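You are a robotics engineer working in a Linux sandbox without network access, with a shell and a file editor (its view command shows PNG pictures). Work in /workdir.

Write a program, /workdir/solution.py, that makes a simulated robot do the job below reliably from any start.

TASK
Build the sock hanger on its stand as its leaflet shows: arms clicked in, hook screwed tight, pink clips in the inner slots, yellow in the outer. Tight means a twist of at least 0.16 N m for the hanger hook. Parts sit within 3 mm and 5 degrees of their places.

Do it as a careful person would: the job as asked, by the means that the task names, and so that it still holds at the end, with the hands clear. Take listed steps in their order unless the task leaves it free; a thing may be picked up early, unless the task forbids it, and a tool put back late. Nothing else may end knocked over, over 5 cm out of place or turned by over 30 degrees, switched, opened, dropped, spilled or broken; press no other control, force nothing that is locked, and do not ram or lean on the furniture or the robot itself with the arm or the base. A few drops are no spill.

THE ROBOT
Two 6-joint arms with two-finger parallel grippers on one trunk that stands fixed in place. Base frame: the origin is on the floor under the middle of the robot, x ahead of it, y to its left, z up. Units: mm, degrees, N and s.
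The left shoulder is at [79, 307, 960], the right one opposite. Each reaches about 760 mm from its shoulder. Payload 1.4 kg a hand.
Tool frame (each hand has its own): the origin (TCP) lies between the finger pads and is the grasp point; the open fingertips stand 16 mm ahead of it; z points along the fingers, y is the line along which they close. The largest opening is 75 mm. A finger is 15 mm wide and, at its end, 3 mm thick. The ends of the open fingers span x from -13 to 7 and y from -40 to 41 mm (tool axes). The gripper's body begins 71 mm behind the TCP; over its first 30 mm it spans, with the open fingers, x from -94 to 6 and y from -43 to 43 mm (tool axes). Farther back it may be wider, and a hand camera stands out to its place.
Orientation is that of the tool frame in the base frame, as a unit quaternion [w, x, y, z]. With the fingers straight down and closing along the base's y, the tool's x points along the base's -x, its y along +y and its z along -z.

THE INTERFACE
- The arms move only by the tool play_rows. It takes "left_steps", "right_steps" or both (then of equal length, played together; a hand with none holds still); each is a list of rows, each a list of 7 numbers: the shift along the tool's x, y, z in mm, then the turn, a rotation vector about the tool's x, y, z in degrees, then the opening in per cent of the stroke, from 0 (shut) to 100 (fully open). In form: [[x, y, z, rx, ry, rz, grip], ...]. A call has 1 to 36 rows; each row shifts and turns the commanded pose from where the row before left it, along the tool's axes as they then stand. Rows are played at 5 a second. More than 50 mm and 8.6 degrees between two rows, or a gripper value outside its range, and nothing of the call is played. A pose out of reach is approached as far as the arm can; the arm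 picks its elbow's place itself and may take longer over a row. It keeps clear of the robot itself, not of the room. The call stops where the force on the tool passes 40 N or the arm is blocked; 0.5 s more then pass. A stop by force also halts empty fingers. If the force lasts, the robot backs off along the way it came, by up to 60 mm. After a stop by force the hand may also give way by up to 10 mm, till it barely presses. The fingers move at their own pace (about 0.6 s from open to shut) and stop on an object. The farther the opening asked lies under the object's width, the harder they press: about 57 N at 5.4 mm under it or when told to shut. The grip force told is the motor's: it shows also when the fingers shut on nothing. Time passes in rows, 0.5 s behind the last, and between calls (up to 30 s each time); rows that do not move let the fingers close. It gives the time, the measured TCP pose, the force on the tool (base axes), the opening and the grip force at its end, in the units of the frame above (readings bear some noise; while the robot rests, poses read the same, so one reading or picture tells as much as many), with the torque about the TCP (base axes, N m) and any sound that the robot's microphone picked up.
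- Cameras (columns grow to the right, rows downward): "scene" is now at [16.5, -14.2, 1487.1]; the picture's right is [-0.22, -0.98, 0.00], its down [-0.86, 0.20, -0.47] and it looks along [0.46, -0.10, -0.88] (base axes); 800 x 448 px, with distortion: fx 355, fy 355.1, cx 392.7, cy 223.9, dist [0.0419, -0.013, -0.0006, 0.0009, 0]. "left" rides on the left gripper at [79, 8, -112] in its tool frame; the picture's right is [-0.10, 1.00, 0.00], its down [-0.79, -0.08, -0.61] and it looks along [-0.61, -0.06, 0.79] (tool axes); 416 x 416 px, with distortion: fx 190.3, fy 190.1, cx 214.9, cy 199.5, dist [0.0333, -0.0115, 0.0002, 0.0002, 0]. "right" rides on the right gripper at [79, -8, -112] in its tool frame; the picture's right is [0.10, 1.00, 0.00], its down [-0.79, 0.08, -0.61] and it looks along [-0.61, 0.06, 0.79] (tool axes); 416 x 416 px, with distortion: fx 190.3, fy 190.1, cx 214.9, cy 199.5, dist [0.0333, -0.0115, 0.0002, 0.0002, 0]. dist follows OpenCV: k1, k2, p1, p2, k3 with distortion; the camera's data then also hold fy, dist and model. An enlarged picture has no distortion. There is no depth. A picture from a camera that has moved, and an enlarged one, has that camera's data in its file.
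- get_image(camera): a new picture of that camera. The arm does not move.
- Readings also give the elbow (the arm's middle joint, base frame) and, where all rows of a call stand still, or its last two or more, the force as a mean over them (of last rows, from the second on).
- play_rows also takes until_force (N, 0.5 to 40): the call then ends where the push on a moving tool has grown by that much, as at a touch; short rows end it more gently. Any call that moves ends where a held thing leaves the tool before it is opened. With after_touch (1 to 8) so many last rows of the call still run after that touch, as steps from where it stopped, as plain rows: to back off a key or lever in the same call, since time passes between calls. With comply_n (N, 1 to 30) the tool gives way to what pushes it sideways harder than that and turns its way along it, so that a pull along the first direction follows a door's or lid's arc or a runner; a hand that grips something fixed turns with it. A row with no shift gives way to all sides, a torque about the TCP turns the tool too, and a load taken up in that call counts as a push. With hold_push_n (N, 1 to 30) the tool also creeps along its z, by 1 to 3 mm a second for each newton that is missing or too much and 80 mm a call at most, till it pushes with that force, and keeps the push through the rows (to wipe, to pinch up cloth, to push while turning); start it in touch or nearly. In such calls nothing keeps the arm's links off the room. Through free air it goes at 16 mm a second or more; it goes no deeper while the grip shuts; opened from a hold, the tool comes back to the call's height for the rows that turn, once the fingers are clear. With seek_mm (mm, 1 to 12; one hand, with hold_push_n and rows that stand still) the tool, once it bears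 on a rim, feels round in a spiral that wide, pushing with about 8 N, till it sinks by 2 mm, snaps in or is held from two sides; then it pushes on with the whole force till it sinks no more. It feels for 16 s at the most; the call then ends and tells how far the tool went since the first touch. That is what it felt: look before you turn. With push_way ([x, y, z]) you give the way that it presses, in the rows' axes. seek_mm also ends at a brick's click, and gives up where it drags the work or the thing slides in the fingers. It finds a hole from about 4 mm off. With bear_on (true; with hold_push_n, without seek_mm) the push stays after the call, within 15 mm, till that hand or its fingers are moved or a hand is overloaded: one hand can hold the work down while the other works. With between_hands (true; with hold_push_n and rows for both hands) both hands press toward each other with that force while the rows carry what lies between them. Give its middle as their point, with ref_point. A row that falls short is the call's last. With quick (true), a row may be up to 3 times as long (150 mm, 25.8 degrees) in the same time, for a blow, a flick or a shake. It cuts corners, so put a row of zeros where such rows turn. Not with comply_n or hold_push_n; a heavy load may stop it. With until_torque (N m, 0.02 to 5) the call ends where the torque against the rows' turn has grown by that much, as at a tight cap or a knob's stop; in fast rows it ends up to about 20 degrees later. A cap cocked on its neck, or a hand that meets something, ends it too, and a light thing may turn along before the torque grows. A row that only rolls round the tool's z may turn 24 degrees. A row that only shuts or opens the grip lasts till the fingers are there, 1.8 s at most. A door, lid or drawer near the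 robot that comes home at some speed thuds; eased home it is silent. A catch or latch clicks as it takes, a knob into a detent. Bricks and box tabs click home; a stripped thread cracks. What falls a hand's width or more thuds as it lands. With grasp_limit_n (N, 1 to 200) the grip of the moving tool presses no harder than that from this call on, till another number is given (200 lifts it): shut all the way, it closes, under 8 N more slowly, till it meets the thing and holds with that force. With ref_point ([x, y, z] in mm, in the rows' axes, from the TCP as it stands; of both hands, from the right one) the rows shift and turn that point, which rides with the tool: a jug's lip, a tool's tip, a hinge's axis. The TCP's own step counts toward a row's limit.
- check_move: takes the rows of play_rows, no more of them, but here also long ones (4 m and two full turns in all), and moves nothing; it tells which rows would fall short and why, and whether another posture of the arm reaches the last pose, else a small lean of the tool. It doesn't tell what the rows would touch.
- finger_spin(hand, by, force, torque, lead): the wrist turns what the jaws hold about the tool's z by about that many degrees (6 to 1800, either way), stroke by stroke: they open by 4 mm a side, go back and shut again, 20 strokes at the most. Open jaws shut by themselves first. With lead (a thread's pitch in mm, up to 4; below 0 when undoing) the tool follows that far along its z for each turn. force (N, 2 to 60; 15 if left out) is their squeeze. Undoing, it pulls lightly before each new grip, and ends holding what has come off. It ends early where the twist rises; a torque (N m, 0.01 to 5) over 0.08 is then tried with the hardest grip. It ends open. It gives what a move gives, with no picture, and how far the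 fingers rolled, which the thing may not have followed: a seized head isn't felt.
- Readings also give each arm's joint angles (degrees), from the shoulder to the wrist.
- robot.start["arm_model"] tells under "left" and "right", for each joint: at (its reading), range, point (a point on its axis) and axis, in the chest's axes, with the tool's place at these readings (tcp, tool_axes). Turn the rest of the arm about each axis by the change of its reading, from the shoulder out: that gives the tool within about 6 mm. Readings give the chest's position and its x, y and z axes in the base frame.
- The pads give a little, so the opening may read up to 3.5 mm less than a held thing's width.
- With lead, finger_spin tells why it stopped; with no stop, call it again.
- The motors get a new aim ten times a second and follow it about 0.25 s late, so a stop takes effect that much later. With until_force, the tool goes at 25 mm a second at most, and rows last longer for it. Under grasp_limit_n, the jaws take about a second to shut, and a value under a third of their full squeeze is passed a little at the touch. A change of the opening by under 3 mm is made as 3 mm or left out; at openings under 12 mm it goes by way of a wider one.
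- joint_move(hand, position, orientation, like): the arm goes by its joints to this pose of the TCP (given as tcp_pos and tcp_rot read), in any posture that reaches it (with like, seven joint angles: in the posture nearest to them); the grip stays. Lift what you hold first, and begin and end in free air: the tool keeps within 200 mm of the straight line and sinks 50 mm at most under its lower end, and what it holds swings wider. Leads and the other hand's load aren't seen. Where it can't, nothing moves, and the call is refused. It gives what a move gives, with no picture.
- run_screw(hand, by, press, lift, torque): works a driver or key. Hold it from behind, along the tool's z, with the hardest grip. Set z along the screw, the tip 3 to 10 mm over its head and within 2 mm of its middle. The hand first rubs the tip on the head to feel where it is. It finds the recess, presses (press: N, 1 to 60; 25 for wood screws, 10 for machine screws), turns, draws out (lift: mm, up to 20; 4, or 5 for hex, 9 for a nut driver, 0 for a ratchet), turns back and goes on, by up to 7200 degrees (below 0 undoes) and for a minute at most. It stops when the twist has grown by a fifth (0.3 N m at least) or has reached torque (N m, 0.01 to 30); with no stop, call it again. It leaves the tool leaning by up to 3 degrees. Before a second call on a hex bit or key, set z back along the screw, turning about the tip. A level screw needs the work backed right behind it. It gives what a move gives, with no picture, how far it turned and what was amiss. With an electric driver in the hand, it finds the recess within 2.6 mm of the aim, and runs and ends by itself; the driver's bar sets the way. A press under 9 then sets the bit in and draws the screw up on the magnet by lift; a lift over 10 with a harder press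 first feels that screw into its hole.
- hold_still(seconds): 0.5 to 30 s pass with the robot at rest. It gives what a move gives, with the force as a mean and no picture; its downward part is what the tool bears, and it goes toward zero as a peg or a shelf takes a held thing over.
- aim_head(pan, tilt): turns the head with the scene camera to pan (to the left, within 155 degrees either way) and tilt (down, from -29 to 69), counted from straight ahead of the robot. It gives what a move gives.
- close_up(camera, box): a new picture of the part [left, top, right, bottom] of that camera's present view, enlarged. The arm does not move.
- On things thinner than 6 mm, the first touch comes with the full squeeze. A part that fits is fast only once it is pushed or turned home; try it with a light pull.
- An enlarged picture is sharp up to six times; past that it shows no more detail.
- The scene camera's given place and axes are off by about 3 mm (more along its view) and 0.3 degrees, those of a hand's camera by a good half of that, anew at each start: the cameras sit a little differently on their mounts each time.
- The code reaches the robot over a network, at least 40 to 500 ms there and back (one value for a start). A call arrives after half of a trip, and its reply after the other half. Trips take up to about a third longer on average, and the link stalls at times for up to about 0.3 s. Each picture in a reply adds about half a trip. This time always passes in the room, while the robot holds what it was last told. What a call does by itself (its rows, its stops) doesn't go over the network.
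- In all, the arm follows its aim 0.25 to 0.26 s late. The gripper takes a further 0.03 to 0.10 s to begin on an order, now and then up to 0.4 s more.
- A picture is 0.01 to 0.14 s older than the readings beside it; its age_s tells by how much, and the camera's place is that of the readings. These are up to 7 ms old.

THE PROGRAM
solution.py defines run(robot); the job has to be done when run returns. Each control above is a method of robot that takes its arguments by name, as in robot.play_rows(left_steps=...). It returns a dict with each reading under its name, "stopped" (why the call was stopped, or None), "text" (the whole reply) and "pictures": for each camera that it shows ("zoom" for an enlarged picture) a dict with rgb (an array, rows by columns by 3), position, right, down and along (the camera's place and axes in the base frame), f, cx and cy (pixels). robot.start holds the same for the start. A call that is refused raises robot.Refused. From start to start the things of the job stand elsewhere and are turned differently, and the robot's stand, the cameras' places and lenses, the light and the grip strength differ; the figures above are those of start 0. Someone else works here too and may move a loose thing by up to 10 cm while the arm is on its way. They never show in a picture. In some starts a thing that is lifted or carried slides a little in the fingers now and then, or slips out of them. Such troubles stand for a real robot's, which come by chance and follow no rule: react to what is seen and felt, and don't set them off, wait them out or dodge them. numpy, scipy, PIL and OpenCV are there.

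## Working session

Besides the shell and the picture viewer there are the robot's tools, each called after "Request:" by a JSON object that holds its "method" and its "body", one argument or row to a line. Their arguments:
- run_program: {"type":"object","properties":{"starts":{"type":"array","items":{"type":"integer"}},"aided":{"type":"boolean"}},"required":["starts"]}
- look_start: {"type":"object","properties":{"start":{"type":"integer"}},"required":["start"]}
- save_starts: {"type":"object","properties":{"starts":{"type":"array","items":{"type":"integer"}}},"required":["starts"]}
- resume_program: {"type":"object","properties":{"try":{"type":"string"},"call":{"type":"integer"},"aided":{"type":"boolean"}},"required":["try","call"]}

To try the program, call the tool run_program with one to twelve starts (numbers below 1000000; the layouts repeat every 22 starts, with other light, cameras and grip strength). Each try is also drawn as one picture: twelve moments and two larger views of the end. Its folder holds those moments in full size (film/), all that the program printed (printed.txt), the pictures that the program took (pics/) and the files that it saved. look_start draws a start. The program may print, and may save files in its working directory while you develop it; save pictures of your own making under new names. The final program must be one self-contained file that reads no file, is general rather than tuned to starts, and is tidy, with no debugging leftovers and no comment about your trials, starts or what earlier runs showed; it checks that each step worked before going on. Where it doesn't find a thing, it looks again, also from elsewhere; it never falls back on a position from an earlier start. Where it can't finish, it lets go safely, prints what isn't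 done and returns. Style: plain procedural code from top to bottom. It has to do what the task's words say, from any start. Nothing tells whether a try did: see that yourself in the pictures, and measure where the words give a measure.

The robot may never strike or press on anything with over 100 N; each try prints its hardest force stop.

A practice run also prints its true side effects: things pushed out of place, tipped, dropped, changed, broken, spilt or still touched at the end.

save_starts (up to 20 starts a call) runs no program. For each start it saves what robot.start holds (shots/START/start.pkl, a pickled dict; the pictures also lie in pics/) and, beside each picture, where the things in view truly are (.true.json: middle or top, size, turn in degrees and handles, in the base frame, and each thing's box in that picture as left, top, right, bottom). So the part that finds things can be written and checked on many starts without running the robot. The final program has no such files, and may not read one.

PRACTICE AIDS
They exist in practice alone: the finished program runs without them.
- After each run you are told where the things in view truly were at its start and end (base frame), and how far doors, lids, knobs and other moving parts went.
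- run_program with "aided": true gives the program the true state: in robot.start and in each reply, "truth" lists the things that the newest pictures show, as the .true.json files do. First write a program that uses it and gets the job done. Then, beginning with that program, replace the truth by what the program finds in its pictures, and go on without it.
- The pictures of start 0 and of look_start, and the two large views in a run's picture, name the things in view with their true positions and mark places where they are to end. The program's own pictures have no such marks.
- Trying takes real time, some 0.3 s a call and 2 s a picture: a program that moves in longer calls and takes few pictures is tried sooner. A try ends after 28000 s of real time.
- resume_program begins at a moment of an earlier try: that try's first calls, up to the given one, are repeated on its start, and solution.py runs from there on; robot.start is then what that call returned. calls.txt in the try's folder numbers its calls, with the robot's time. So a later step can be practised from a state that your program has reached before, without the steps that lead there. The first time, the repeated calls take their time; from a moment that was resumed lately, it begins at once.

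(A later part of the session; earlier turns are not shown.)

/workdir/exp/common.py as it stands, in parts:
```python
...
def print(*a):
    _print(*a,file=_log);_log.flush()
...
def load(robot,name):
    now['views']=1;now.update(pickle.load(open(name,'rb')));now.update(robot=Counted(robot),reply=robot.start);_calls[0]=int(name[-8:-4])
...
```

```bash
cd /workdir; ls runs | tail -30; grep -l "pop" runs/05*/*.txt runs/04*/*.txt 2>/dev/null | head -20; ls runs/056_start121
```

```text
052_start58
052_start62
052_start63
052_start64
053_start100
053_start101
053_start102
053_start103
053_start104
053_start105
053_start106
053_start107
053_start108
053_start109
053_start110
053_start111
054_start10
055_start8
056_start112
056_start113
056_start114
056_start115
056_start116
056_start117
056_start118
056_start119
056_start120
056_start121
056_start128
056_start131
runs/056_start120/log.txt
runs/056_start121/log.txt
runs/042_start24/log.txt
runs/046_start48/log.txt
runs/046_start53/log.txt
runs/049_start58/log.txt
at0051.pkl
at0085.pkl
at0107.pkl
at0128.pkl
at0160.pkl
at0194.pkl
at0226.pkl
at0279.pkl
at0299.pkl
at0343.pkl
at0365.pkl
at0679.pkl
at0718.pkl
at0750.pkl
at0787.pkl
at0821.pkl
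at0855.pkl
at0888.pkl
at0937.pkl
at0971.pkl
at1011.pkl
at1068.pkl
at1110.pkl
at1144.pkl
at1181.pkl
at1234.pkl
at1250.pkl
at1265.pkl
at1300.pkl
at1332.pkl
at1375.pkl
at1406.pkl
at1441.pkl
calls.txt
film
film.png
fit001.jpg
fit002.jpg
fit003.jpg
fit004.jpg
fit005.jpg
fit006.jpg
fit007.jpg
fit008.jpg
fit009.jpg
fit010.jpg
fit011.jpg
fit012.jpg
fit013.jpg
fit014.jpg
fit015.jpg
fit016.jpg
fit017.jpg
fit018.jpg
fit019.jpg
fit020.jpg
fit021.jpg
fit022.jpg
fit023.jpg
fit024.jpg
fit025.jpg
fit026.jpg
fit027.jpg
fit028.jpg
fit029.jpg
fit030.jpg
fit031.jpg
fit032.jpg
fit033.jpg
fit034.jpg
fit035.jpg
fit036.jpg
fit037.jpg
fit038.jpg
fit039.jpg
fit040.jpg
fit041.jpg
fit042.jpg
fit043.jpg
fit044.jpg
fit045.jpg
fit046.jpg
fit047.jpg
fit048.jpg
fit049.jpg
fit050.jpg
fit051.jpg
fit052.jpg
fit053.jpg
fit054.jpg
fit055.jpg
fit056.jpg
fit057.jpg
fit058.jpg
fit059.jpg
fit060.jpg
fit061.jpg
fit062.jpg
fit063.jpg
fit064.jpg
fit065.jpg
fit066.jpg
fit067.jpg
fit068.jpg
fit069.jpg
fit070.jpg
fit071.jpg
fit072.jpg
fit073.jpg
fit074.jpg
fit075.jpg
fit076.jpg
fit077.jpg
fit078.jpg
fit079.jpg
fit080.jpg
fit081.jpg
fit082.jpg
fit083.jpg
fit084.jpg
fit085.jpg
fit086.jpg
fit087.jpg
fit088.jpg
fit089.jpg
fit090.jpg
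fit091.jpg
fit092.jpg
fit093.jpg
fit094.jpg
fit095.jpg
fit096.jpg
fit097.jpg
fit098.jpg
fit099.jpg
fit100.jpg
fit101.jpg
fit102.jpg
fit103.jpg
fit104.jpg
fit105.jpg
fit106.jpg
fit107.jpg
fit108.jpg
fit109.jpg
fit110.jpg
fit111.jpg
fit112.jpg
fit113.jpg
fit114.jpg
fit115.jpg
fit116.jpg
fit117.jpg
fit118.jpg
fit119.jpg
fit120.jpg
fit121.jpg
fit122.jpg
fit123.jpg
fit124.jpg
fit125.jpg
fit126.jpg
fit127.jpg
fit128.jpg
fit129.jpg
fit130.jpg
fit131.jpg
fit132.jpg
fit133.jpg
fit134.jpg
fit135.jpg
fit136.jpg
fit137.jpg
fit138.jpg
fit139.jpg
fit140.jpg
fit141.jpg
fit142.jpg
fit143.jpg
fit144.jpg
fit145.jpg
fit146.jpg
fit147.jpg
fit148.jpg
fit149.jpg
fit150.jpg
fit151.jpg
fit152.jpg
fit153.jpg
fit154.jpg
fit155.jpg
fit156.jpg
fit157.jpg
fit158.jpg
fit159.jpg
fit160.jpg
fit161.jpg
fit162.jpg
fit163.jpg
fit164.jpg
fit165.jpg
fit166.jpg
fit167.jpg
fit168.jpg
fit169.jpg
fit170.jpg
fit171.jpg
fit172.jpg
fit173.jpg
fit174.jpg
fit175.jpg
fit176.jpg
fit177.jpg
fit178.jpg
fit179.jpg
fit180.jpg
fit181.jpg
fit182.jpg
fit183.jpg
fit184.jpg
fit185.jpg
fit186.jpg
fit187.jpg
fit188.jpg
fit189.jpg
fit190.jpg
fit191.jpg
fit192.jpg
fit193.jpg
fit194.jpg
fit195.jpg
fit196.jpg
fit197.jpg
fit198.jpg
fit199.jpg
fit200.jpg
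fit201.jpg
fit202.jpg
fit203.jpg
fit204.jpg
fit205.jpg
fit206.jpg
fit207.jpg
fit208.jpg
fit209.jpg
fit210.jpg
fit211.jpg
fit212.jpg
fit213.jpg
fit214.jpg
fit215.jpg
fit216.jpg
fit217.jpg
fit218.jpg
fit219.jpg
fit220.jpg
fit221.jpg
fit222.jpg
fit223.jpg
fit224.jpg
fit225.jpg
fit226.jpg
fit227.jpg
fit228.jpg
fit229.jpg
fit230.jpg
fit231.jpg
fit232.jpg
fit233.jpg
fit234.jpg
fit235.jpg
fit236.jpg
fit237.jpg
fit238.jpg
fit239.jpg
fit240.jpg
fit241.jpg
fit242.jpg
fit243.jpg
fit244.jpg
fit245.jpg
fit246.jpg
fit247.jpg
fit248.jpg
fit249.jpg
fit250.jpg
fit251.jpg
fit252.jpg
fit253.jpg
fit254.jpg
fit255.jpg
fit256.jpg
fit257.jpg
fit258.jpg
fit259.jpg
fit260.jpg
fit261.jpg
fit262.jpg
fit263.jpg
fit264.jpg
fit265.jpg
fit266.jpg
fit267.jpg
fit268.jpg
fit269.jpg
fit270.jpg
fit271.jpg
fit272.jpg
fit273.jpg
fit274.jpg
fit275.jpg
fit276.jpg
fit277.jpg
fit278.jpg
fit279.jpg
fit280.jpg
fit281.jpg
fit282.jpg
fit283.jpg
fit284.jpg
fit285.jpg
fit286.jpg
fit287.jpg
fit288.jpg
fit289.jpg
fit290.jpg
fit291.jpg
fit292.jpg
fit293.jpg
fit294.jpg
fit295.jpg
fit296.jpg
fit297.jpg
fit298.jpg
fit299.jpg
fit300.jpg
fit301.jpg
fit302.jpg
fit303.jpg
fit304.jpg
fit305.jpg
fit306.jpg
fit307.jpg
fit308.jpg
fit309.jpg
fit310.jpg
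fit311.jpg
fit312.jpg
fit313.jpg
fit314.jpg
fit315.jpg
fit316.jpg
fit317.jpg
fit318.jpg
fit319.jpg
fit320.jpg
fit321.jpg
fit322.jpg
fit323.jpg
fit324.jpg
fit325.jpg
fit326.jpg
fit327.jpg
fit328.jpg
fit329.jpg
fit330.jpg
fit331.jpg
fit332.jpg
fit333.jpg
fit334.jpg
fit335.jpg
fit336.jpg
fit337.jpg
fit338.jpg
fit339.jpg
fit340.jpg
fit341.jpg
fit342.jpg
fit343.jpg
fit344.jpg
fit345.jpg
fit346.jpg
fit347.jpg
fit348.jpg
fit349.jpg
fit350.jpg
fit351.jpg
fit352.jpg
fit353.jpg
fit354.jpg
fit355.jpg
fit356.jpg
fit357.jpg
fit358.jpg
fit359.jpg
fit360.jpg
fit361.jpg
fit362.jpg
fit363.jpg
fit364.jpg
fit365.jpg
fit366.jpg
fit367.jpg
fit368.jpg
fit369.jpg
fit370.jpg
fit371.jpg
fit372.jpg
fit373.jpg
fit374.jpg
fit375.jpg
fit376.jpg
fit377.jpg
fit378.jpg
fit379.jpg
fit380.jpg
fit381.jpg
fit382.jpg
fit383.jpg
fit384.jpg
fit385.jpg
fit386.jpg
fit387.jpg
fit388.jpg
fit389.jpg
fit390.jpg
fit391.jpg
fit392.jpg
fit393.jpg
fit394.jpg
fit395.jpg
fit396.jpg
fit397.jpg
fit398.jpg
fit399.jpg
fit400.jpg
fit401.jpg
fit402.jpg
fit403.jpg
fit404.jpg
fit405.jpg
fit406.jpg
fit407.jpg
fit408.jpg
fit409.jpg
fit410.jpg
fit411.jpg
fit412.jpg
fit413.jpg
fit414.jpg
fit415.jpg
fit416.jpg
fit417.jpg
fit418.jpg
fit419.jpg
fit420.jpg
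fit421.jpg
fit422.jpg
fit423.jpg
fit424.jpg
fit425.jpg
fit426.jpg
fit427.jpg
fit428.jpg
fit429.jpg
fit430.jpg
fit431.jpg
fit432.jpg
fit433.jpg
fit434.jpg
fit435.jpg
fit436.jpg
fit437.jpg
fit438.jpg
fit439.jpg
fit440.jpg
fit441.jpg
log.txt
pano0051.jpg
pano0107.jpg
pano0128.jpg
pano0343.jpg
pano0679.jpg
pano0718.jpg
pano0937.jpg
pano1250.jpg
pano1265.jpg
pano1489.jpg
pano1513.jpg
pics
printed.txt
solution.py
sv0051.pkl
sv0107.pkl
sv0128.pkl
sv0343.pkl
sv0679.pkl
sv0718.pkl
sv0937.pkl
sv1250.pkl
sv1265.pkl
sv1489.pkl
sv1513.pkl
```

```bash
cd /workdir; cat exp/common.py; cat tools/resume.sh; cat src/25_kit.py
```

```text
import pickle,os,time,traceback
np.set_printoptions(precision=2,suppress=True,linewidth=170)
_log=open('log.txt','w');_print=print
def print(*a):
    _print(*a,file=_log);_log.flush()
def trace(t):
    if not isinstance(t,Trouble):print(traceback.format_exc());_print('EXC',repr(t)[:80])
def extra(r):
    return [l for l in r['text'].split('\n') if l and not l.startswith(('left_','right_','clock','chest','head','left joints','right joints','stops so far'))]
def show(h,tag='',T=None):
    r=now['reply'];W=where(h)
    print(tag,h[0],'t',r['clock'],W[:3,3],'' if T is None else np.r_[W[:3,3]-T[:3,3],rotvec(W@inv(T))],'F',force(h),'op',opening(h),r['stopped'] or '',extra(r) or '')
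_travel=travel
def travel(hand,target):
    _travel(hand,target);m=size((where(hand)-target)[:3,3])
    if m>5:print('   arrival',round(m,1))
def save(name):
    pickle.dump({k:v for k,v in now.items() if k!='robot'},open(name+'.pkl','wb'))
def load(robot,name):
    now['views']=1;now.update(pickle.load(open(name,'rb')));now.update(robot=Counted(robot),reply=robot.start);_calls[0]=int(name[-8:-4])
def snap(cam,P,r,tag=''):
    C=eye_of(cam);pts=apply(inv(C),np.array(P,float)+np.vstack([np.eye(3),-np.eye(3)])*r)
    return close_up(cam,pts,2)
def draw(p,m,X,cover=(),scale=2,im=None,col=(255,0,0)):
    if im is None:im=cv2.resize(p['rgb'],None,fx=scale,fy=scale,interpolation=cv2.INTER_CUBIC)
    for u in in_sight(p,m,X,cover)[1]:
        cv2.circle(im,tuple(int(v) for v in((u+.5)*scale-.5)*16),12,col,-1,cv2.LINE_AA,4)
    return im
_sight=sight;_n=[0];_calls=[0]
class Counted:
    def __init__(s,r):s.r=r;s.start=r.start;s.Refused=r.Refused
    def __getattr__(s,k):
        f=getattr(s.r,k)
        def g(**a):
            _calls[0]+=1;return f(**a)
        return g
def sight(camera,shape,guesses,reach,give,cover=(),focus=None):
    import sys
    f=_sight(camera,shape,guesses,reach,give,cover,focus);_n[0]+=1
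    if 'picture' in f:
        im=draw(f['picture'],shape,f['view'],f['cover'],1.5);cv2.putText(im,f"{_n[0]} {f['share']:.2f} {f['count']}",(5,30),0,1,(0,255,0),2)
        cv2.imwrite(f'fit{_n[0]:03d}.jpg',im[:,:,::-1],[1,80])
    print('   fit',_n[0],sys._getframe(1).f_code.co_name,camera[0],round(f['share'],2),f['count'],between(guesses[0],f['frame']))
    return f
_play=play
def play(hand,steps,**o):
    import sys
    d=_play(hand,steps,**o);r=now['reply']
    if r['stopped'] or extra(r) or 'hold_push_n' in o or abs(force(hand)).max()>16:show(hand,'   play#%d %s %s'%(_calls[0],sys._getframe(2+('_play2' in globals())).f_code.co_name,o.get('hold_push_n','')))
    return d
_choose=choose
def choose(*a):
    save('at%04d'%_calls[0]);print('--- call',_calls[0],'real',round(time.time()-_t0))
    return _choose(*a)
_settle=settle
def settle(hand,target,*a):
    c=_calls[0];_settle(hand,target,*a);m=between(where(hand),target)
    if size(m[:3])>1.2:print('   settle',_calls[0]-c,m,round(reserve(hand,target)))
_survey=survey
def survey():
    _survey();print('survey',[(t['kind'],t['frame'][:3,3].round().tolist(),round(lean(t['frame']))) for t in now['things'] if t['site']=='table'],sum(t['site']=='hole' for t in now['things']),'built',len(now['built']),'twist',round(now['twist'],1))
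_panorama=panorama
def panorama(camera):
    p=_panorama(camera);now['pano']={k:v for k,v in p.items() if k!='rgb'};cv2.imwrite('pano%04d.jpg'%_calls[0],p['rgb'][:,:,::-1],[1,95]);save('sv%04d'%_calls[0]);return p
_run=run;_t0=time.time()
def run(robot):
    try:
        (main if 'main' in globals() else lambda r:_run(Counted(r)))(robot)
    except Exception:
        t=traceback.format_exc();print(t);_print(t[-130:])
    _print([l.replace('Setback: the','')[:44].strip() for l in open('log.txt') if l.startswith(('Setback','Not done','The sock'))]);_print('calls',_calls[0],'real',round(time.time()-_t0),'built',len(now.get('built',())))
#!/bin/bash
# resume.sh RUN CALL [exp]
cd /workdir; printf "def main(robot):\n    load(robot,'/workdir/runs/$1/at%04d.pkl');build();finish()\n" $2 > /tmp/resume.py; tools/build.sh exp/common.py /tmp/resume.py $3


# ---------------------------------------------------------------- the parts of the kit
# rests: a part's frames over a spot of the table, one for each way in which it can lie there.
# grips: the tool's frames in the part's frame, by heading and tilt; fine tells which leave the part untouched.
# stretches: spots where an odd grip or a fingertip can move a part that lies awkwardly; it is thin across its axis "long".

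TABLE, HUB_TOP = 720.0, 809.5
TILTS = np.arange(-160, 161, 5)
ODD_THICK, ODD_WIDE, ODD_CLEAR = (3, 17), 30, 44


def resting(shape, middle, up, height=0):
    frame = pose(turn=turn_onto(up, UP)) @ pose(-np.array(middle))
    return raised(frame, height - apply(frame, shape[0][:, :3])[:, 2].min())


def kit_entry(shape, middle, ups, gap=1.6):
    return dict(shape=shape, bulk=cloud(shape, gap), points=cloud(shape, 2.2 * gap), middle=np.array(middle, float),
                rests=[resting(shape, middle, up[:3], *up[3:]) for up in ups])


def tumbled(kit, axis, rolls):
    """A part's frames where it has fallen on other things, with its long axis sloping or lifted off the table."""
    slopes = [(slope, 0) for slope in range(-60, 61, 12)] + list(itertools.product(range(-24, 25, 12), (15, 30, 45, 100)))
    return [resting(kit["shape"], kit["middle"], np.roll(rot((roll, 0, 0)) @ rot((0, slope, 0)) @ UP, axis), height)
            for roll in rolls for slope, height in slopes]


def pinch(spot, heading, tilt):
    """The tool's pose with the fingertips' middle on a spot, but no part of them over 5.5 mm below it."""
    tool = tool_pose(spot, heading, tilt) @ pose((0, 0, -12))
    return raised(tool, max(0, spot[2] - 5.5 - apply(tool, [(5.5, 0, 16), (-6, 0, 16)])[:, 2].min()))


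def untouched(points, tools, width, margin=0):
    """For each of the tool's poses, whether the hand, opened so wide, is clear of some points."""
    solids = [solid(corners) for corners in hand_parts(width)]
    return np.array([min(depth_in(p, solids[:2]).min(), depth_in(p, solids[2:]).min() - 4) > margin
                     for p in (apply(inv(tool), points) for tool in tools)], bool)


def grips(shape, spot, headings, thick, wide):
    """Grips on a spot where the part is so thick; the fingers come so wide apart."""
    frames = np.array([[pinch(spot, heading, tilt) for tilt in TILTS] for heading in headings])
    return dict(grips=frames, fine=np.array([untouched(shape[0][::4, :3], row, thick + 0.8) for row in frames]),
                spot=np.array(spot, float), thick=(thick - 4, thick + 1.5), wide=wide)


def squared(kind, grip):
    """An odd grip as it is once the part has turned its flat sides to the pads."""
    across = grip[:3, 1] * (1 - KIT[kind]["long"])
    across = across if kind == "hook" else across * (abs(across) == abs(across).max())
    pad = apply(grip, (0, 0, 12))
    return pose(pad, turn_onto(grip[:3, 1], across)) @ pose(-pad) @ grip


KIT = dict(arm=dict(kit_entry(ARM, (75, 0, 0),
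                              [(0, 0, 1, 7.2), (-0.098, 0, 1), (-1, 0, 0), (1, 0, 0), (0, 0, -1), (0, 1, 0), (0, -1, 0)]),
                    **grips(ARM, (27, 0, 8.3), (0, 180), 12, 28),
                    stretches=[(x, 0, 4.5) for x in (21, 40, 56, 84, 100, 118, 131)], long=EYE[0, :3]),
           hook=dict(kit_entry(HOOK, (0, 0, 10), [(0, 0, 1), (0.29, -0.94, -0.19), (0.29, 0.94, -0.19)]),
                     **grips(HOOK, (0, 0, 8.2), range(0, 360, 10), 38, 64), stretches=[(0, 0, 6), (0, 0, 71.5)], long=EYE[0, :3]),
           pink=dict(kit_entry(CLIP, (0, 0, -30), [(0, 1, -0.02), (1, 0, -0.07)]),
                     **grips(CLIP, (0, 0, 8.2), range(0, 360, 5), 13, 28),
                     stretches=[(0, 0, z) for z in (5, -38, -52, -66)], long=UP),
           block=kit_entry(BLOCK, (0, 0, 0), [(0, 0, 1)], 3.5))
KIT["yellow"] = KIT["pink"]
KIT["arm"]["fine"] &= (TILTS >= -40) & (TILTS <= np.array([[55], [50]]))
FALLEN = dict(arm=tumbled(KIT["arm"], 0, range(0, 360, 45)), hook=tumbled(KIT["hook"], 2, range(0, 360, 30)),
              pink=tumbled(KIT["pink"], 2, range(0, 180, 45)), yellow=tumbled(KIT["pink"], 2, range(0, 180, 45)))
COUNTS = dict(arm=6, hook=1, pink=6, yellow=6)
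HUB_POINTS = cloud(joined(HUB, STAND), 1.8)
```

```bash
cd /workdir; for r in 056_start120 056_start121 042_start24 046_start48 046_start53 049_start58; do echo == $r; grep -n "pop\|snap" runs/$r/log.txt | cut -c1-260; done; grep -ho "heard[^]]*" runs/05*/log.txt | sort | uniq -c | sort -rn | head -20
```

```text
== 056_start120
127:   play#194 into_pocket 26 r t 359.4 [ 525.47 -162.41  818.13]  F [ 3.1 -9.9 25.9] op 10.9  ['heard: snap']
145:   play#222 into_pocket 26 l t 410.8 [ 490.13 -114.34  821.11]  F [-10.7   5.7  26.8] op 10.7  ['heard: snap']
174:   play#273 into_pocket 26 r t 509.2 [ 538.11 -109.34  823.83]  F [-5.3 -3.2 25.6] op 10.7  ['heard: snap']
203:   play#321 into_pocket 26 r t 604.9 [ 542.8  -133.62  823.93]  F [-4.9 -1.4 26.7] op 10.7  ['heard: snap']
221:   play#353 into_pocket 26 r t 650.8 [ 496.84 -147.84  818.01]  F [-18.7 -13.1  27.3] op 10.9  ['heard: snap']
222:   play#354 into_pocket  r t 652.1 [ 496.98 -148.55  827.59]  F [ 1.2  0.8 -4.5] op 10.9  ['heard: pop']
240:   play#385 into_pocket 26 l t 703.2 [511.23 -94.18 820.62]  F [-4.  10.8 26.9] op 10.7  ['heard: snap']
462:   play#671 screw_tight  r t 1154.7 [ 519.39 -131.95  837.96]  F [5.1 1.3 1.8] op 36.4  ['heard: snap']
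== 056_start121
41:   play#80 into_pocket 26 l t 156.4 [603.03  21.82 820.08]  F [-4.1 11.9 25.1] op 11.1  ['heard: snap']
119:   play#156 into_pocket 26 l t 322.6 [623.79 -22.54 819.62]  F [-12.4   6.5  27.2] op 10.8  ['heard: snap']
139:   play#191 into_pocket 30 r t 395.2 [574.36 -28.4  815.74]  F [-17.2  -9.5  30. ] op 10.8  ['heard: snap']
157:   play#222 into_pocket 26 r t 449.1 [624.8   -2.44 819.71]  F [-13.1  -6.6  25.8] op 10.8  ['heard: snap']
187:   play#274 into_pocket 26 r t 537.0 [603.97 -45.81 818.18]  F [ -2.  -11.7  25.6] op 10.8  ['heard: snap']
215:   play#326 into_pocket 26 l t 647.3 [576.86   6.32 822.3 ]  F [-8.2  5.  25.3] op 10.8  ['heard: snap']
909:   play#1277 out_of_slot  l t 2458.1 [477.1  -42.73 918.22]  F [-0.4  0.1 -2.9] op 11.4  ['heard: pop']
943:   play#1328 slide_clip  r t 2560.6 [504.98 -89.98 838.5 ]  F [3.8 0.7 3.5] op 11.4  ['heard: snap']
== 042_start24
74:   play#152 into_pocket 26 l t 220.8 [628.57 -80.91 822.81]  F [-4.5  3.4  7. ] op 10.8 stopped in row 4 (left hand): the force on the tool passed its limit at 44 N (the readings are from after the stop); the commanded pose is now the measured one ['heard: 
91:   play#186 into_pocket 26 r t 277.5 [582.46 -88.61 822.21]  F [-6.4 -3.7 26.7] op 10.8  ['heard: snap']
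117:   play#238 into_pocket 26 r t 381.4 [607.81 -49.33 818.64]  F [ -3.8 -12.7  27. ] op 10.8  ['heard: snap']
158:   play#328 into_pocket 30 r t 513.9 [626.89 -63.31 814.88]  F [-14.4  -6.5  28.9] op 10.6  ['heard: snap']
173:   play#359 into_pocket 26 r t 557.9 [ 609.44 -105.69  817.85]  F [ -2.  -10.2  24.8] op 10.8  ['heard: snap']
199:   play#409 into_pocket 26 l t 646.7 [582.25 -53.76 820.41]  F [-11.3   7.3  27. ] op 10.6  ['heard: snap']
495:   play#844 travel  r t 1306.7 [ 661.41 -137.66  913.68]  F [3.2 1.  1.7] op 11.5  ['heard: pop']
== 046_start48
29:   play#83 into_pocket 26 l t 124.5 [532.44 -34.23 823.77]  F [-4.8  3.7 25.6] op 10.7  ['heard: snap']
45:   play#113 into_pocket 26 l t 171.6 [483.44 -39.49 821.47]  F [-8.6 -0.7 25.3] op 10.5  ['heard: snap']
61:   play#147 into_pocket 26 l t 226.2 [509.88   9.25 824.06]  F [-4.2  8.3 26.4] op 10.5  ['heard: snap']
77:   play#179 into_pocket 26 l t 283.3 [532.31  -8.56 822.17]  F [-6.1 -1.9 24.9] op 10.9  ['heard: snap']
78:   play#183 release  l t 288.6 [534.48 -11.16 829.82]  F [-2.2  1.2  0.9] op 19.9  ['heard: pop']
79:   play#184 release  l t 290.5 [533.03  -8.99 870.17]  F [-6.4  5.6 -1.2] op 19.9  ['heard: snap']
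105:   play#234 into_pocket 26 r t 382.7 [511.58 -53.91 823.37]  F [-2.3 -4.1 25.4] op 10.7  ['heard: snap']
121:   play#268 into_pocket 26 l t 441.5 [485.49  -7.58 823.39]  F [-8.   5.1 26.2] op 10.7  ['heard: snap']
== 046_start53
60:   play#140 into_pocket 26 r t 239.5 [573.64 -60.19 821.55]  F [-15.4  -7.9  26.5] op 10.6  ['heard: snap']
74:   play#169 into_pocket 26 r t 284.7 [ 556.09 -103.01  820.77]  F [ -5.1 -10.5  25.5] op 10.6  ['heard: snap']
108:   play#222 into_pocket 26 r t 370.2 [528.73 -57.06 823.44]  F [-6.4  1.5 25. ] op 10.6  ['heard: snap']
122:   play#247 into_pocket 26 r t 417.4 [554.61 -46.03 824.01]  F [-4.2 -7.5 26. ] op 11.0  ['heard: snap']
139:   play#280 into_pocket 26 l t 475.0 [574.09 -80.31 820.48]  F [-16.   11.1  26.5] op 10.6  ['heard: snap']
156:   play#315 into_pocket 26 r t 533.6 [528.72 -88.23 825.02]  F [-6.6 -2.3 26.7] op 10.6  ['heard: snap']
251:   play#476 screw_tight  r t 862.8 [554.4  -79.6  833.71]  F [-5.5 -1.2 -0.6] op 36.0 stopped in row 5 (right hand): the torque grew by the amount asked; the commanded pose is now the measured one ['heard: pop', 'stopped in row 5 (right hand): the torque g
255:   play#479 screw_tight  r t 865.1 [553.03 -77.79 833.8 ]  F [-3.5 -1.1  0.1] op 36.0 stopped in row 3 (right hand): the torque grew by the amount asked; the commanded pose is now the measured one ['heard: snap', 'stopped in row 3 (right hand): the torque 
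== 049_start58
51:   play#113 into_pocket 26 r t 179.8 [526.3  -62.11 822.8 ]  F [-2.9 -0.8 26.4] op 10.9  ['heard: snap']
65:   play#144 into_pocket 26 r t 222.8 [ 503.53 -104.68  823.93]  F [-2.7 -7.5 26.5] op 10.6  ['heard: snap']
100:   play#194 into_pocket 26 l t 297.0 [474.63 -57.06 824.19]  F [-10.    7.8  25.9] op 10.6  ['heard: snap']
408:   play#660 release  l t 1070.0 [544.57 181.55 760.73]  F [ 5.6 -2.9 -4.2] op 30.2  ['the left forearm leant on something, up to 15 N', 'heard: pop']
757:   play#1189 into_pocket 26 l t 1941.2 [520.21 -82.14 822.36]  F [-11.3   8.8  26.4] op 10.6  ['heard: snap']
773:   play#1221 into_pocket 26 l t 1994.5 [504.95 -40.88 823.25]  F [-2.2  7.6 26.5] op 10.6  ['heard: snap']
799:   play#1270 into_pocket 26 r t 2070.8 [476.1  -87.74 824.41]  F [-6.8 -2.6 26.8] op 10.9  ['heard: snap']
    165 heard: snap'
     22 heard: thud'
      2 heard: thud, thud'
      2 heard: pop'
      1 heard: thud, thud, thud, thud'
      1 heard: thud, thud, thud'
      1 heard: snap', 'stopped in row 6 (left hand): the force on the tool passed its limit at 41 N (the readings are from after the stop); the commanded pose is now the measured one'
      1 heard: snap', 'stopped in row 5 (left hand): the force on the tool passed its limit at 42 N (the readings are from after the stop); the commanded pose is now the measured one'
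      1 heard: snap', 'stopped in row 4 (left hand): the force on the tool passed its limit at 44 N (the readings are from after the stop); the commanded pose is now the measured one'
      1 heard: snap', 'stopped in row 4 (left hand): the force on the tool passed its limit at 43 N (the readings are from after the stop); the commanded pose is now the measured one'
```

```bash
cd /workdir; grep -n "" runs/056_start121/log.txt | sed -n '/pop/,$p' | head -5 | cut -c1-200; n=$(grep -n "pop" runs/056_start121/log.txt | head -1 | cut -d: -f1); sed -n "$((n-45)),$((n+45))p" runs/056_start121/log.txt | cut -c1-220
```

```text
909:   play#1277 out_of_slot  l t 2458.1 [477.1  -42.73 918.22]  F [-0.4  0.1 -2.9] op 11.4  ['heard: pop']
910:   fit 373 in_hand l 0.45 325 [ 0.05 -0.36  1.98  0.37  0.07 -0.02]
911:   held yellow 0.75 338 [ -1.7   -1.37   1.25  -0.12   0.22 -24.02]
912:   way 116 [918, 953, 951, 951, 953, 916] 24.0
913:   fit 374 in_hand l 0.83 337 [-0.32 -0.43 -0.28 -0.07 -0.12 -0.03]
   check ('pink', 5) 0.78 175 [ 0.88 -0.44  0.64 -0.01  0.07  0.09]
   check ('pink', 2) 0.74 229 [ 0.42  0.47  0.31 -0.3   0.78  1.47]
   check ('pink', 4) 0.9 273 [-0.34  0.24  0.18 -1.06  0.35 -0.25]
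   check ('pink', 3) 0.95 267 [ 0.16  0.69  0.28 -1.12 -0.6   0.75]
   check ('yellow', 5) 0.85 210 [-0.16 -0.2   0.14  0.12 -0.61  2.29]
   leaflet 0.92 726 [-18.43  -3.68   2.45   0.     0.    -0.67]
   lying scene block [465 131] 0.44 0.95 [ 571. -249.  718.] [-0.01 -0.    1.  ]
survey [] 4 built 14 twist 5.5
leaflet 59.6 [0. 0. 0.]
block 50.0 [0. 0. 0.]
--- call 1250 real 2249
2388.7 yellow slot [506. -85. 818.] left -> slot ('yellow', 2)   -9 35 [3.2, 0.0, 0.0, 0.0, 0.0]
   way 8 [1010, 932, 925, 935, 938, 932, 920, 872] 1.0
   fit 368 find l 0.48 245 [-1.28  0.77  1.11 -0.61 -1.46 -0.01]
Setback: the yellow part is not where it was seen
   way 6 [898, 930, 941, 945, 941, 928, 958] 0.0
   check ('arm', 1) 0.92 405 [ 0.48 -0.22  0.73 -0.74 -0.21 -0.29]
   check ('arm', 5) 0.75 417 [ 0.7   0.09  0.22  0.54 -0.19  0.23]
   check ('arm', 3) 0.81 488 [-0.11  0.36  0.08  0.58  0.03  0.04]
   check ('arm', 0) 0.88 414 [ 0.5  -0.28  0.48 -0.17  0.12 -0.07]
   check ('arm', 4) 0.88 487 [ 0.31  0.45  0.19  0.5  -0.29 -0.02]
   check ('arm', 2) 0.85 457 [-0.35 -0.42  0.04 -0.38 -0.05  0.01]
   check ('hook', 0) 0.89 387 [ 0.06  0.12  0.88 -1.15  0.22  0.04]
   check ('yellow', 3) 0.77 270 [-0.53 -0.12  0.2   0.61 -1.75 -2.55]
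   check ('pink', 0) 0.86 264 [ 0.82 -0.01  0.66  0.23 -0.01  1.83]
   check ('pink', 1) 0.86 265 [ 0.39  0.25  0.29 -1.42  0.01 -0.05]
   check ('pink', 5) 0.81 176 [ 0.68 -0.36  0.57  0.15  0.1   0.52]
   check ('pink', 2) 0.74 229 [ 0.41  0.51  0.31 -0.28  0.79  1.66]
   check ('pink', 4) 0.88 274 [-0.32  0.15  0.17 -1.15  0.48  0.03]
   check ('pink', 3) 0.93 267 [ 0.18  0.68  0.27 -1.11 -0.59  0.86]
   check ('yellow', 5) 0.85 209 [-0.09 -0.22  0.1   0.13 -0.48  2.28]
   leaflet 0.93 726 [-18.45  -3.67   2.45   0.     0.    -0.66]
   lying scene block [465 131] 0.43 0.94 [ 571. -249.  718.] [0.01 0.   1.  ]
survey [] 4 built 14 twist 5.5
leaflet 59.6 [0. 0. 0.]
block 50.0 [0. 0. 0.]
--- call 1265 real 2277
2421.5 yellow slot [506. -85. 818.] left -> slot ('yellow', 2)   11 35 [3.2, 0.0, 0.0, 0.0, 0.0]
   way 8 [1009, 932, 922, 931, 932, 928, 919, 872] 1.0
   fit 369 find l 0.57 333 [ 0.43  1.03  1.17  0.68 -0.49 -0.02]
   fit 370 find l 0.54 341 [ 0.11  1.18 -0.03 -0.11 -0.07 -0.02]
   fit 371 see_slot l 0.85 362 [ 0.61  0.83  0.61 -0.34  0.2  -2.61]
out 18.0 -1.8
   fit 372 see_slot l 0.81 317 [-2.78 -0.77  0.89  0.5   0.92 -1.67]
out 0.6 -3.4
   play#1277 out_of_slot  l t 2458.1 [477.1  -42.73 918.22]  F [-0.4  0.1 -2.9] op 11.4  ['heard: pop']
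   fit 373 in_hand l 0.45 325 [ 0.05 -0.36  1.98  0.37  0.07 -0.02]
   held yellow 0.75 338 [ -1.7   -1.37   1.25  -0.12   0.22 -24.02]
   way 116 [918, 953, 951, 951, 953, 916] 24.0
   fit 374 in_hand l 0.83 337 [-0.32 -0.43 -0.28 -0.07 -0.12 -0.03]
   held yellow 0.83 337 [-0.32 -0.43 -0.28 -0.07 -0.12 -0.03]
   fit 375 see_slot l 0.83 405 [-1.2  -2.79 -0.51 -0.43  0.8   3.59]
   fit 376 in_hand l 0.88 264 [-0.24 -0.55 -0.29  0.25 -0.03 -0.03]
   held yellow 0.88 264 [-0.24 -0.55 -0.29  0.25 -0.03 -0.03]
   fit 377 see_slot l 0.82 386 [-1.52 -1.37 -1.64 -0.68  0.01  1.89]
   fit 378 see_slot l 0.84 384 [-1.52 -1.71 -1.89 -0.85 -0.03  0.86]
   fit 379 see_slot l 0.89 330 [-0.96  0.05 -0.92 -0.42 -0.07  0.2 ]
short -1.6 5.9
   fit 380 see_slot l 0.85 331 [-1.37 -3.38 -1.32 -0.66 -0.2   0.06]
   fit 381 into_slot l 0.85 333 [ 0.04  1.69  1.31  1.8  -0.46 -1.04]
seat [ 0.04  1.69  1.31  1.8  -0.46 -1.04] -1.7 0.85 333 4.5
--- call 1300 real 2328
2493.6 yellow hole [ 465. -288.  798.] right -> slot ('yellow', 3) via  70 25 [10.2, 2.0, 0.0, 0.0]
   way 7 [860, 904, 912, 918, 921, 919, 914, 903, 960] 1.0
   way 10 [1009, 932, 914, 916, 916, 915, 913, 872] 1.0
   fit 382 find r 0.84 302 [13.51  0.36  2.32 -0.28 12.15  0.05]
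   fit 383 find r 0.84 300 [14.57 -0.48 -1.87 -0.03 12.14  0.04]
   fit 384 in_hand r 0.86 329 [-0.66 -0.23 -0.61  0.09  0.86  0.07]
   held yellow 0.86 329 [-0.66 -0.23 -0.61  0.09  0.86  0.07]
   way 109 [861, 881, 881, 881, 881, 921, 941, 918] 8.0
   fit 385 in_hand r 0.82 329 [ 0.02 -0.09 -0.    0.03  0.05  0.06]
   held yellow 0.82 329 [ 0.02 -0.09 -0.    0.03  0.05  0.06]
   fit 386 see_slot r 0.87 420 [-2.62 -1.94  0.45  0.77  0.65 -1.01]
   fit 387 in_hand r 0.75 298 [ 0.24  0.32 -0.32 -0.06 -0.02  0.  ]
   held yellow 0.75 298 [ 0.24  0.32 -0.32 -0.06 -0.02  0.  ]
   fit 388 see_slot r 0.83 395 [-3.01 -0.52  0.35  1.04  0.37  0.51]
   fit 389 see_slot r 0.83 386 [-2.52  1.39  0.02  0.71  0.36 -0.01]
   fit 390 see_slot r 0.82 298 [-2.9   1.85  0.31  0.02  0.5  -1.66]
short -2.7 5.1
   play#1328 slide_clip  r t 2560.6 [504.98 -89.98 838.5 ]  F [3.8 0.7 3.5] op 11.4  ['heard: snap']
   fit 391 see_slot r 0.85 324 [-2.87 -1.16  0.6  -0.09  1.02 -2.56]
   fit 392 into_slot r 0.75 299 [ 1.19 -0.42  0.06 -1.29  2.18 -0.36]
seat [ 1.19 -0.42  0.06 -1.29  2.18 -0.36] -0.4 0.75 299 2.6
--- call 1332 real 2383
2564.3 yellow slot [502. -80. 818.] left -> slot ('yellow', 0)   -57 80 [3.6, 0.1, 0.0, 0.0]
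   way 7 [863, 909, 915, 916, 911, 923, 1010] 1.0
   way 8 [1006, 939, 926, 918, 916, 920, 906, 916, 904] 1.0
   fit 393 find l 0.86 209 [-0.1  -2.88  0.44  0.49 -0.08  0.02]
   fit 394 find l 0.83 237 [ 0.15  0.7  -0.43  1.04 -0.16 -0.01]
   fit 395 see_slot l 0.9 359 [-1.68  2.08  1.11  0.05  0.06  0.92]
out 4.1 1.5
```

```bash
cd /workdir; n=$(grep -n "pop" runs/056_start121/log.txt | head -1 | cut -d: -f1); sed -n "$((n-100)),$((n-50))p" runs/056_start121/log.txt | cut -c1-200; python3 - <<'E'
import pickle
n=pickle.load(open('/workdir/runs/056_start121/at1300.pkl','rb'))
print(n['reply'].keys()); print(n['reply']['text'])
E
```

```text
short -4.7 4.5
   fit 346 see_slot l 0.89 235 [ 0.21  1.1   1.03 -0.11 -0.17 -0.27]
   fit 347 into_slot l 0.8 226 [-0.86  2.54  0.17  2.69  0.56  0.77]
seat [-0.72  1.93  0.33  2.46  0.26  4.77] -1.9 0.86 224 4.7
--- call 1181 real 2131
2273.1 yellow slot [708.  61. 819.] left -> slot ('yellow', 3) via  0 80 [3.6, 3.5, 10.5, 3.5, 3.7]
   way 3 [858, 865] 1.0
   fit 348 find l 0.76 245 [ 1.94  2.36  0.52 -7.42  1.13 -0.1 ]
   fit 349 find l 0.77 261 [-0.35 -0.53 -0.77  7.05 -1.43  0.07]
   fit 350 see_slot l 0.86 339 [-1.4  -2.01  0.51  0.28 -0.4   1.83]
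out 13.5 0.7
   fit 351 see_slot l 0.92 345 [-1.22 -2.39  0.23  0.23 -0.43  1.5 ]
out -2.1 1.0
   fit 352 in_hand l 0.77 296 [-0.2  -2.78  1.8  -0.27  0.02 -0.02]
   held yellow 0.77 296 [-0.2  -2.78  1.8  -0.27  0.02 -0.02]
   way 145 [911, 945, 964, 962, 962, 964, 944, 927] 8.0
   fit 353 in_hand l 0.7 300 [ 0.05  0.49 -0.27  0.31 -0.21 -0.  ]
   held yellow 0.77 278 [ 0.02  0.47 -0.16  1.68 -0.35 -1.99]
   fit 354 see_slot l 0.86 329 [-1.58  1.63  0.54 -0.26  0.38  3.32]
   fit 355 in_hand l 0.76 281 [ 0.18  0.15 -0.32 -1.21  0.25  0.04]
   held yellow 0.78 299 [ 0.16  0.25 -0.32 -1.9   0.33  2.04]
   fit 356 see_slot l 0.79 301 [-2.38  1.81  1.34 -0.    0.15  0.07]
   fit 357 see_slot l 0.9 318 [-4.41  0.05  1.32 -0.23  0.05 -0.03]
   fit 358 see_slot l 0.84 360 [-4.94 -0.39  0.57 -0.1   0.02  5.32]
short 10.7 9.8
   fit 359 in_hand l 0.76 270 [-0.01  0.16 -0.14 -0.69  0.03 -0.01]
   held yellow 0.76 270 [-0.01  0.16 -0.14 -0.69  0.03 -0.01]
   fit 360 see_slot l 0.89 338 [-4.29  0.18  1.76 -0.4   0.06  1.78]
   fit 361 see_slot l 0.88 304 [-2.93  0.88  1.29 -0.15  0.18 -0.71]
   fit 362 see_slot l 0.92 364 [-4.01  0.99  0.83 -0.38  0.06  0.54]
short 2.2 7.8
   fit 363 see_slot l 0.91 367 [-2.42  1.64  0.83 -0.32  0.03  0.11]
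short 1.8 8.5
   fit 364 see_slot l 0.93 373 [-2.09  1.86  0.95 -0.3   0.06  0.29]
short 2.0 9.4
   fit 365 see_slot l 0.88 278 [-1.5   1.33  1.37 -0.4   0.11 -0.19]
   fit 366 into_slot l 0.48 223 [-0.76 -1.68  0.29 -3.62 -1.74 -0.72]
seat [-0.79 -2.27  0.6  -4.26 -1.68 -2.73] -1.8 0.54 214 6.1
--- call 1234 real 2219
2359.2 yellow slot [506. -86. 818.] right -> slot ('yellow', 2)   41 30 [3.2, 0.0, 0.0, 0.0, 0.0]
   way 9 [853, 913, 913, 910, 907, 906, 907, 913, 993] 1.0
   way 8 [1011, 932, 918, 922, 923, 920, 914] 1.0
   fit 367 find r 0.53 277 [ 1.42 -0.12  0.56 -1.06 -0.5  -0.01]
Setback: the yellow part is not where it was seen
   way 6 [896, 921, 926, 927, 925, 918, 976] 0.0
   check ('arm', 1) 0.93 405 [ 0.45 -0.27  0.74 -0.71 -0.21 -0.26]
   check ('arm', 5) 0.77 415 [ 0.52  0.13  0.17  0.53 -0.17  0.21]
   check ('arm', 3) 0.8 488 [-0.08  0.34  0.08  0.57  0.04  0.05]
   check ('arm', 0) 0.86 415 [ 0.53 -0.33  0.18 -0.14 -0.01 -0.06]
   check ('arm', 4) 0.89 475 [ 0.35  0.44  0.2   0.51 -0.21  0.04]
   check ('arm', 2) 0.84 457 [-0.35 -0.42  0.06 -0.42 -0.03  0.  ]
dict_keys(['stopped', 'text', 'clock', 'left_tcp_pos', 'left_tcp_rot', 'left_wrist_force', 'left_ft_torque', 'left_opening', 'left_finger_force', 'left_joint angles', 'left_elbow', 'right_tcp_pos', 'right_tcp_rot', 'right_wrist_force', 'right_ft_torque', 'right_opening', 'right_finger_force', 'right_joint angles', 'right_elbow', "left joints allow a turn about the tool's z of", 'chest position', 'chest axes', 'head pan, tilt', 'pictures'])
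clock: 2493.6
left_tcp_pos: [483.8, 17.1, 864.9]
left_tcp_rot: [0.306, -0.301, 0.899, 0.082]
left_wrist_force: [-0.2, -0.4, -1.7]
left_ft_torque: [-0.03, -0.03, -0.02]
left_opening: 26.4
left_finger_force: 0.0
left_joint angles: [40.7, 49.5, 0.0, 62.2, 56.7, 125.3, 74.0]
left_elbow: [227.1, 156.0, 1131.1]
right_tcp_pos: [245.3, -488.4, 1010.8]
right_tcp_rot: [0.101, 0.095, 0.99, -0.018]
right_wrist_force: [0.0, 1.0, 0.4]
right_ft_torque: [-0.04, 0.0, -0.02]
right_opening: 26.4
right_finger_force: 0.0
right_joint angles: [-43.9, -2.9, 0.0, 99.5, 73.0, 84.3, -32.4]
right_elbow: [64.8, -305.0, 1223.9]
left joints allow a turn about the tool's z of: [200.0, -40.0]
chest position: [0.1, 0.1, 959.9]
chest axes: [[1.0, 0.0, 0.0], [0.0, 1.0, 0.0], [0.0, 0.0, 1.0]]
head pan, tilt: [-0.1, 54.9]
```

```bash
cd /workdir; cat runs/05[236]*/log.txt runs/051*/log.txt 2>/dev/null | grep "^seat" | sed 's/.*\] //' | awk '{print $2, $3}' | sort -n | awk '{a[NR]=$0} END {for(i=1;i<=25;i++) printf "%s | ", a[i]; print NR; print a[int(NR/2)]}'; grep -h -B12 "^seat" runs/05[1236]*/log.txt | grep "^short" | awk '{ if ($3>7) print }' | wc -l;  grep -h "^short" runs/05[1236]*/log.txt | wc -l; python3 - <<'E'
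import cv2,numpy as np
ims=[cv2.imread('/workdir/runs/056_start121/fit%d.jpg'%i) for i in (365,366,367,369)]
ims=[cv2.resize(i,(500,500)) for i in ims]
cv2.imwrite('/tmp/v.png',np.hstack(ims))
E
```

```text
0.54 214 | 0.56 126 | 0.64 154 | 0.69 143 | 0.7 162 | 0.71 285 | 0.72 269 | 0.72 272 | 0.72 273 | 0.72 277 | 0.72 330 | 0.74 180 | 0.74 330 | 0.75 200 | 0.75 227 | 0.75 299 | 0.75 333 | 0.76 225 | 0.76 252 | 0.76 290 | 0.76 319 | 0.76 334 | 0.77 176 | 0.77 264 | 0.77 279 | 310
0.86 104
81
355
```

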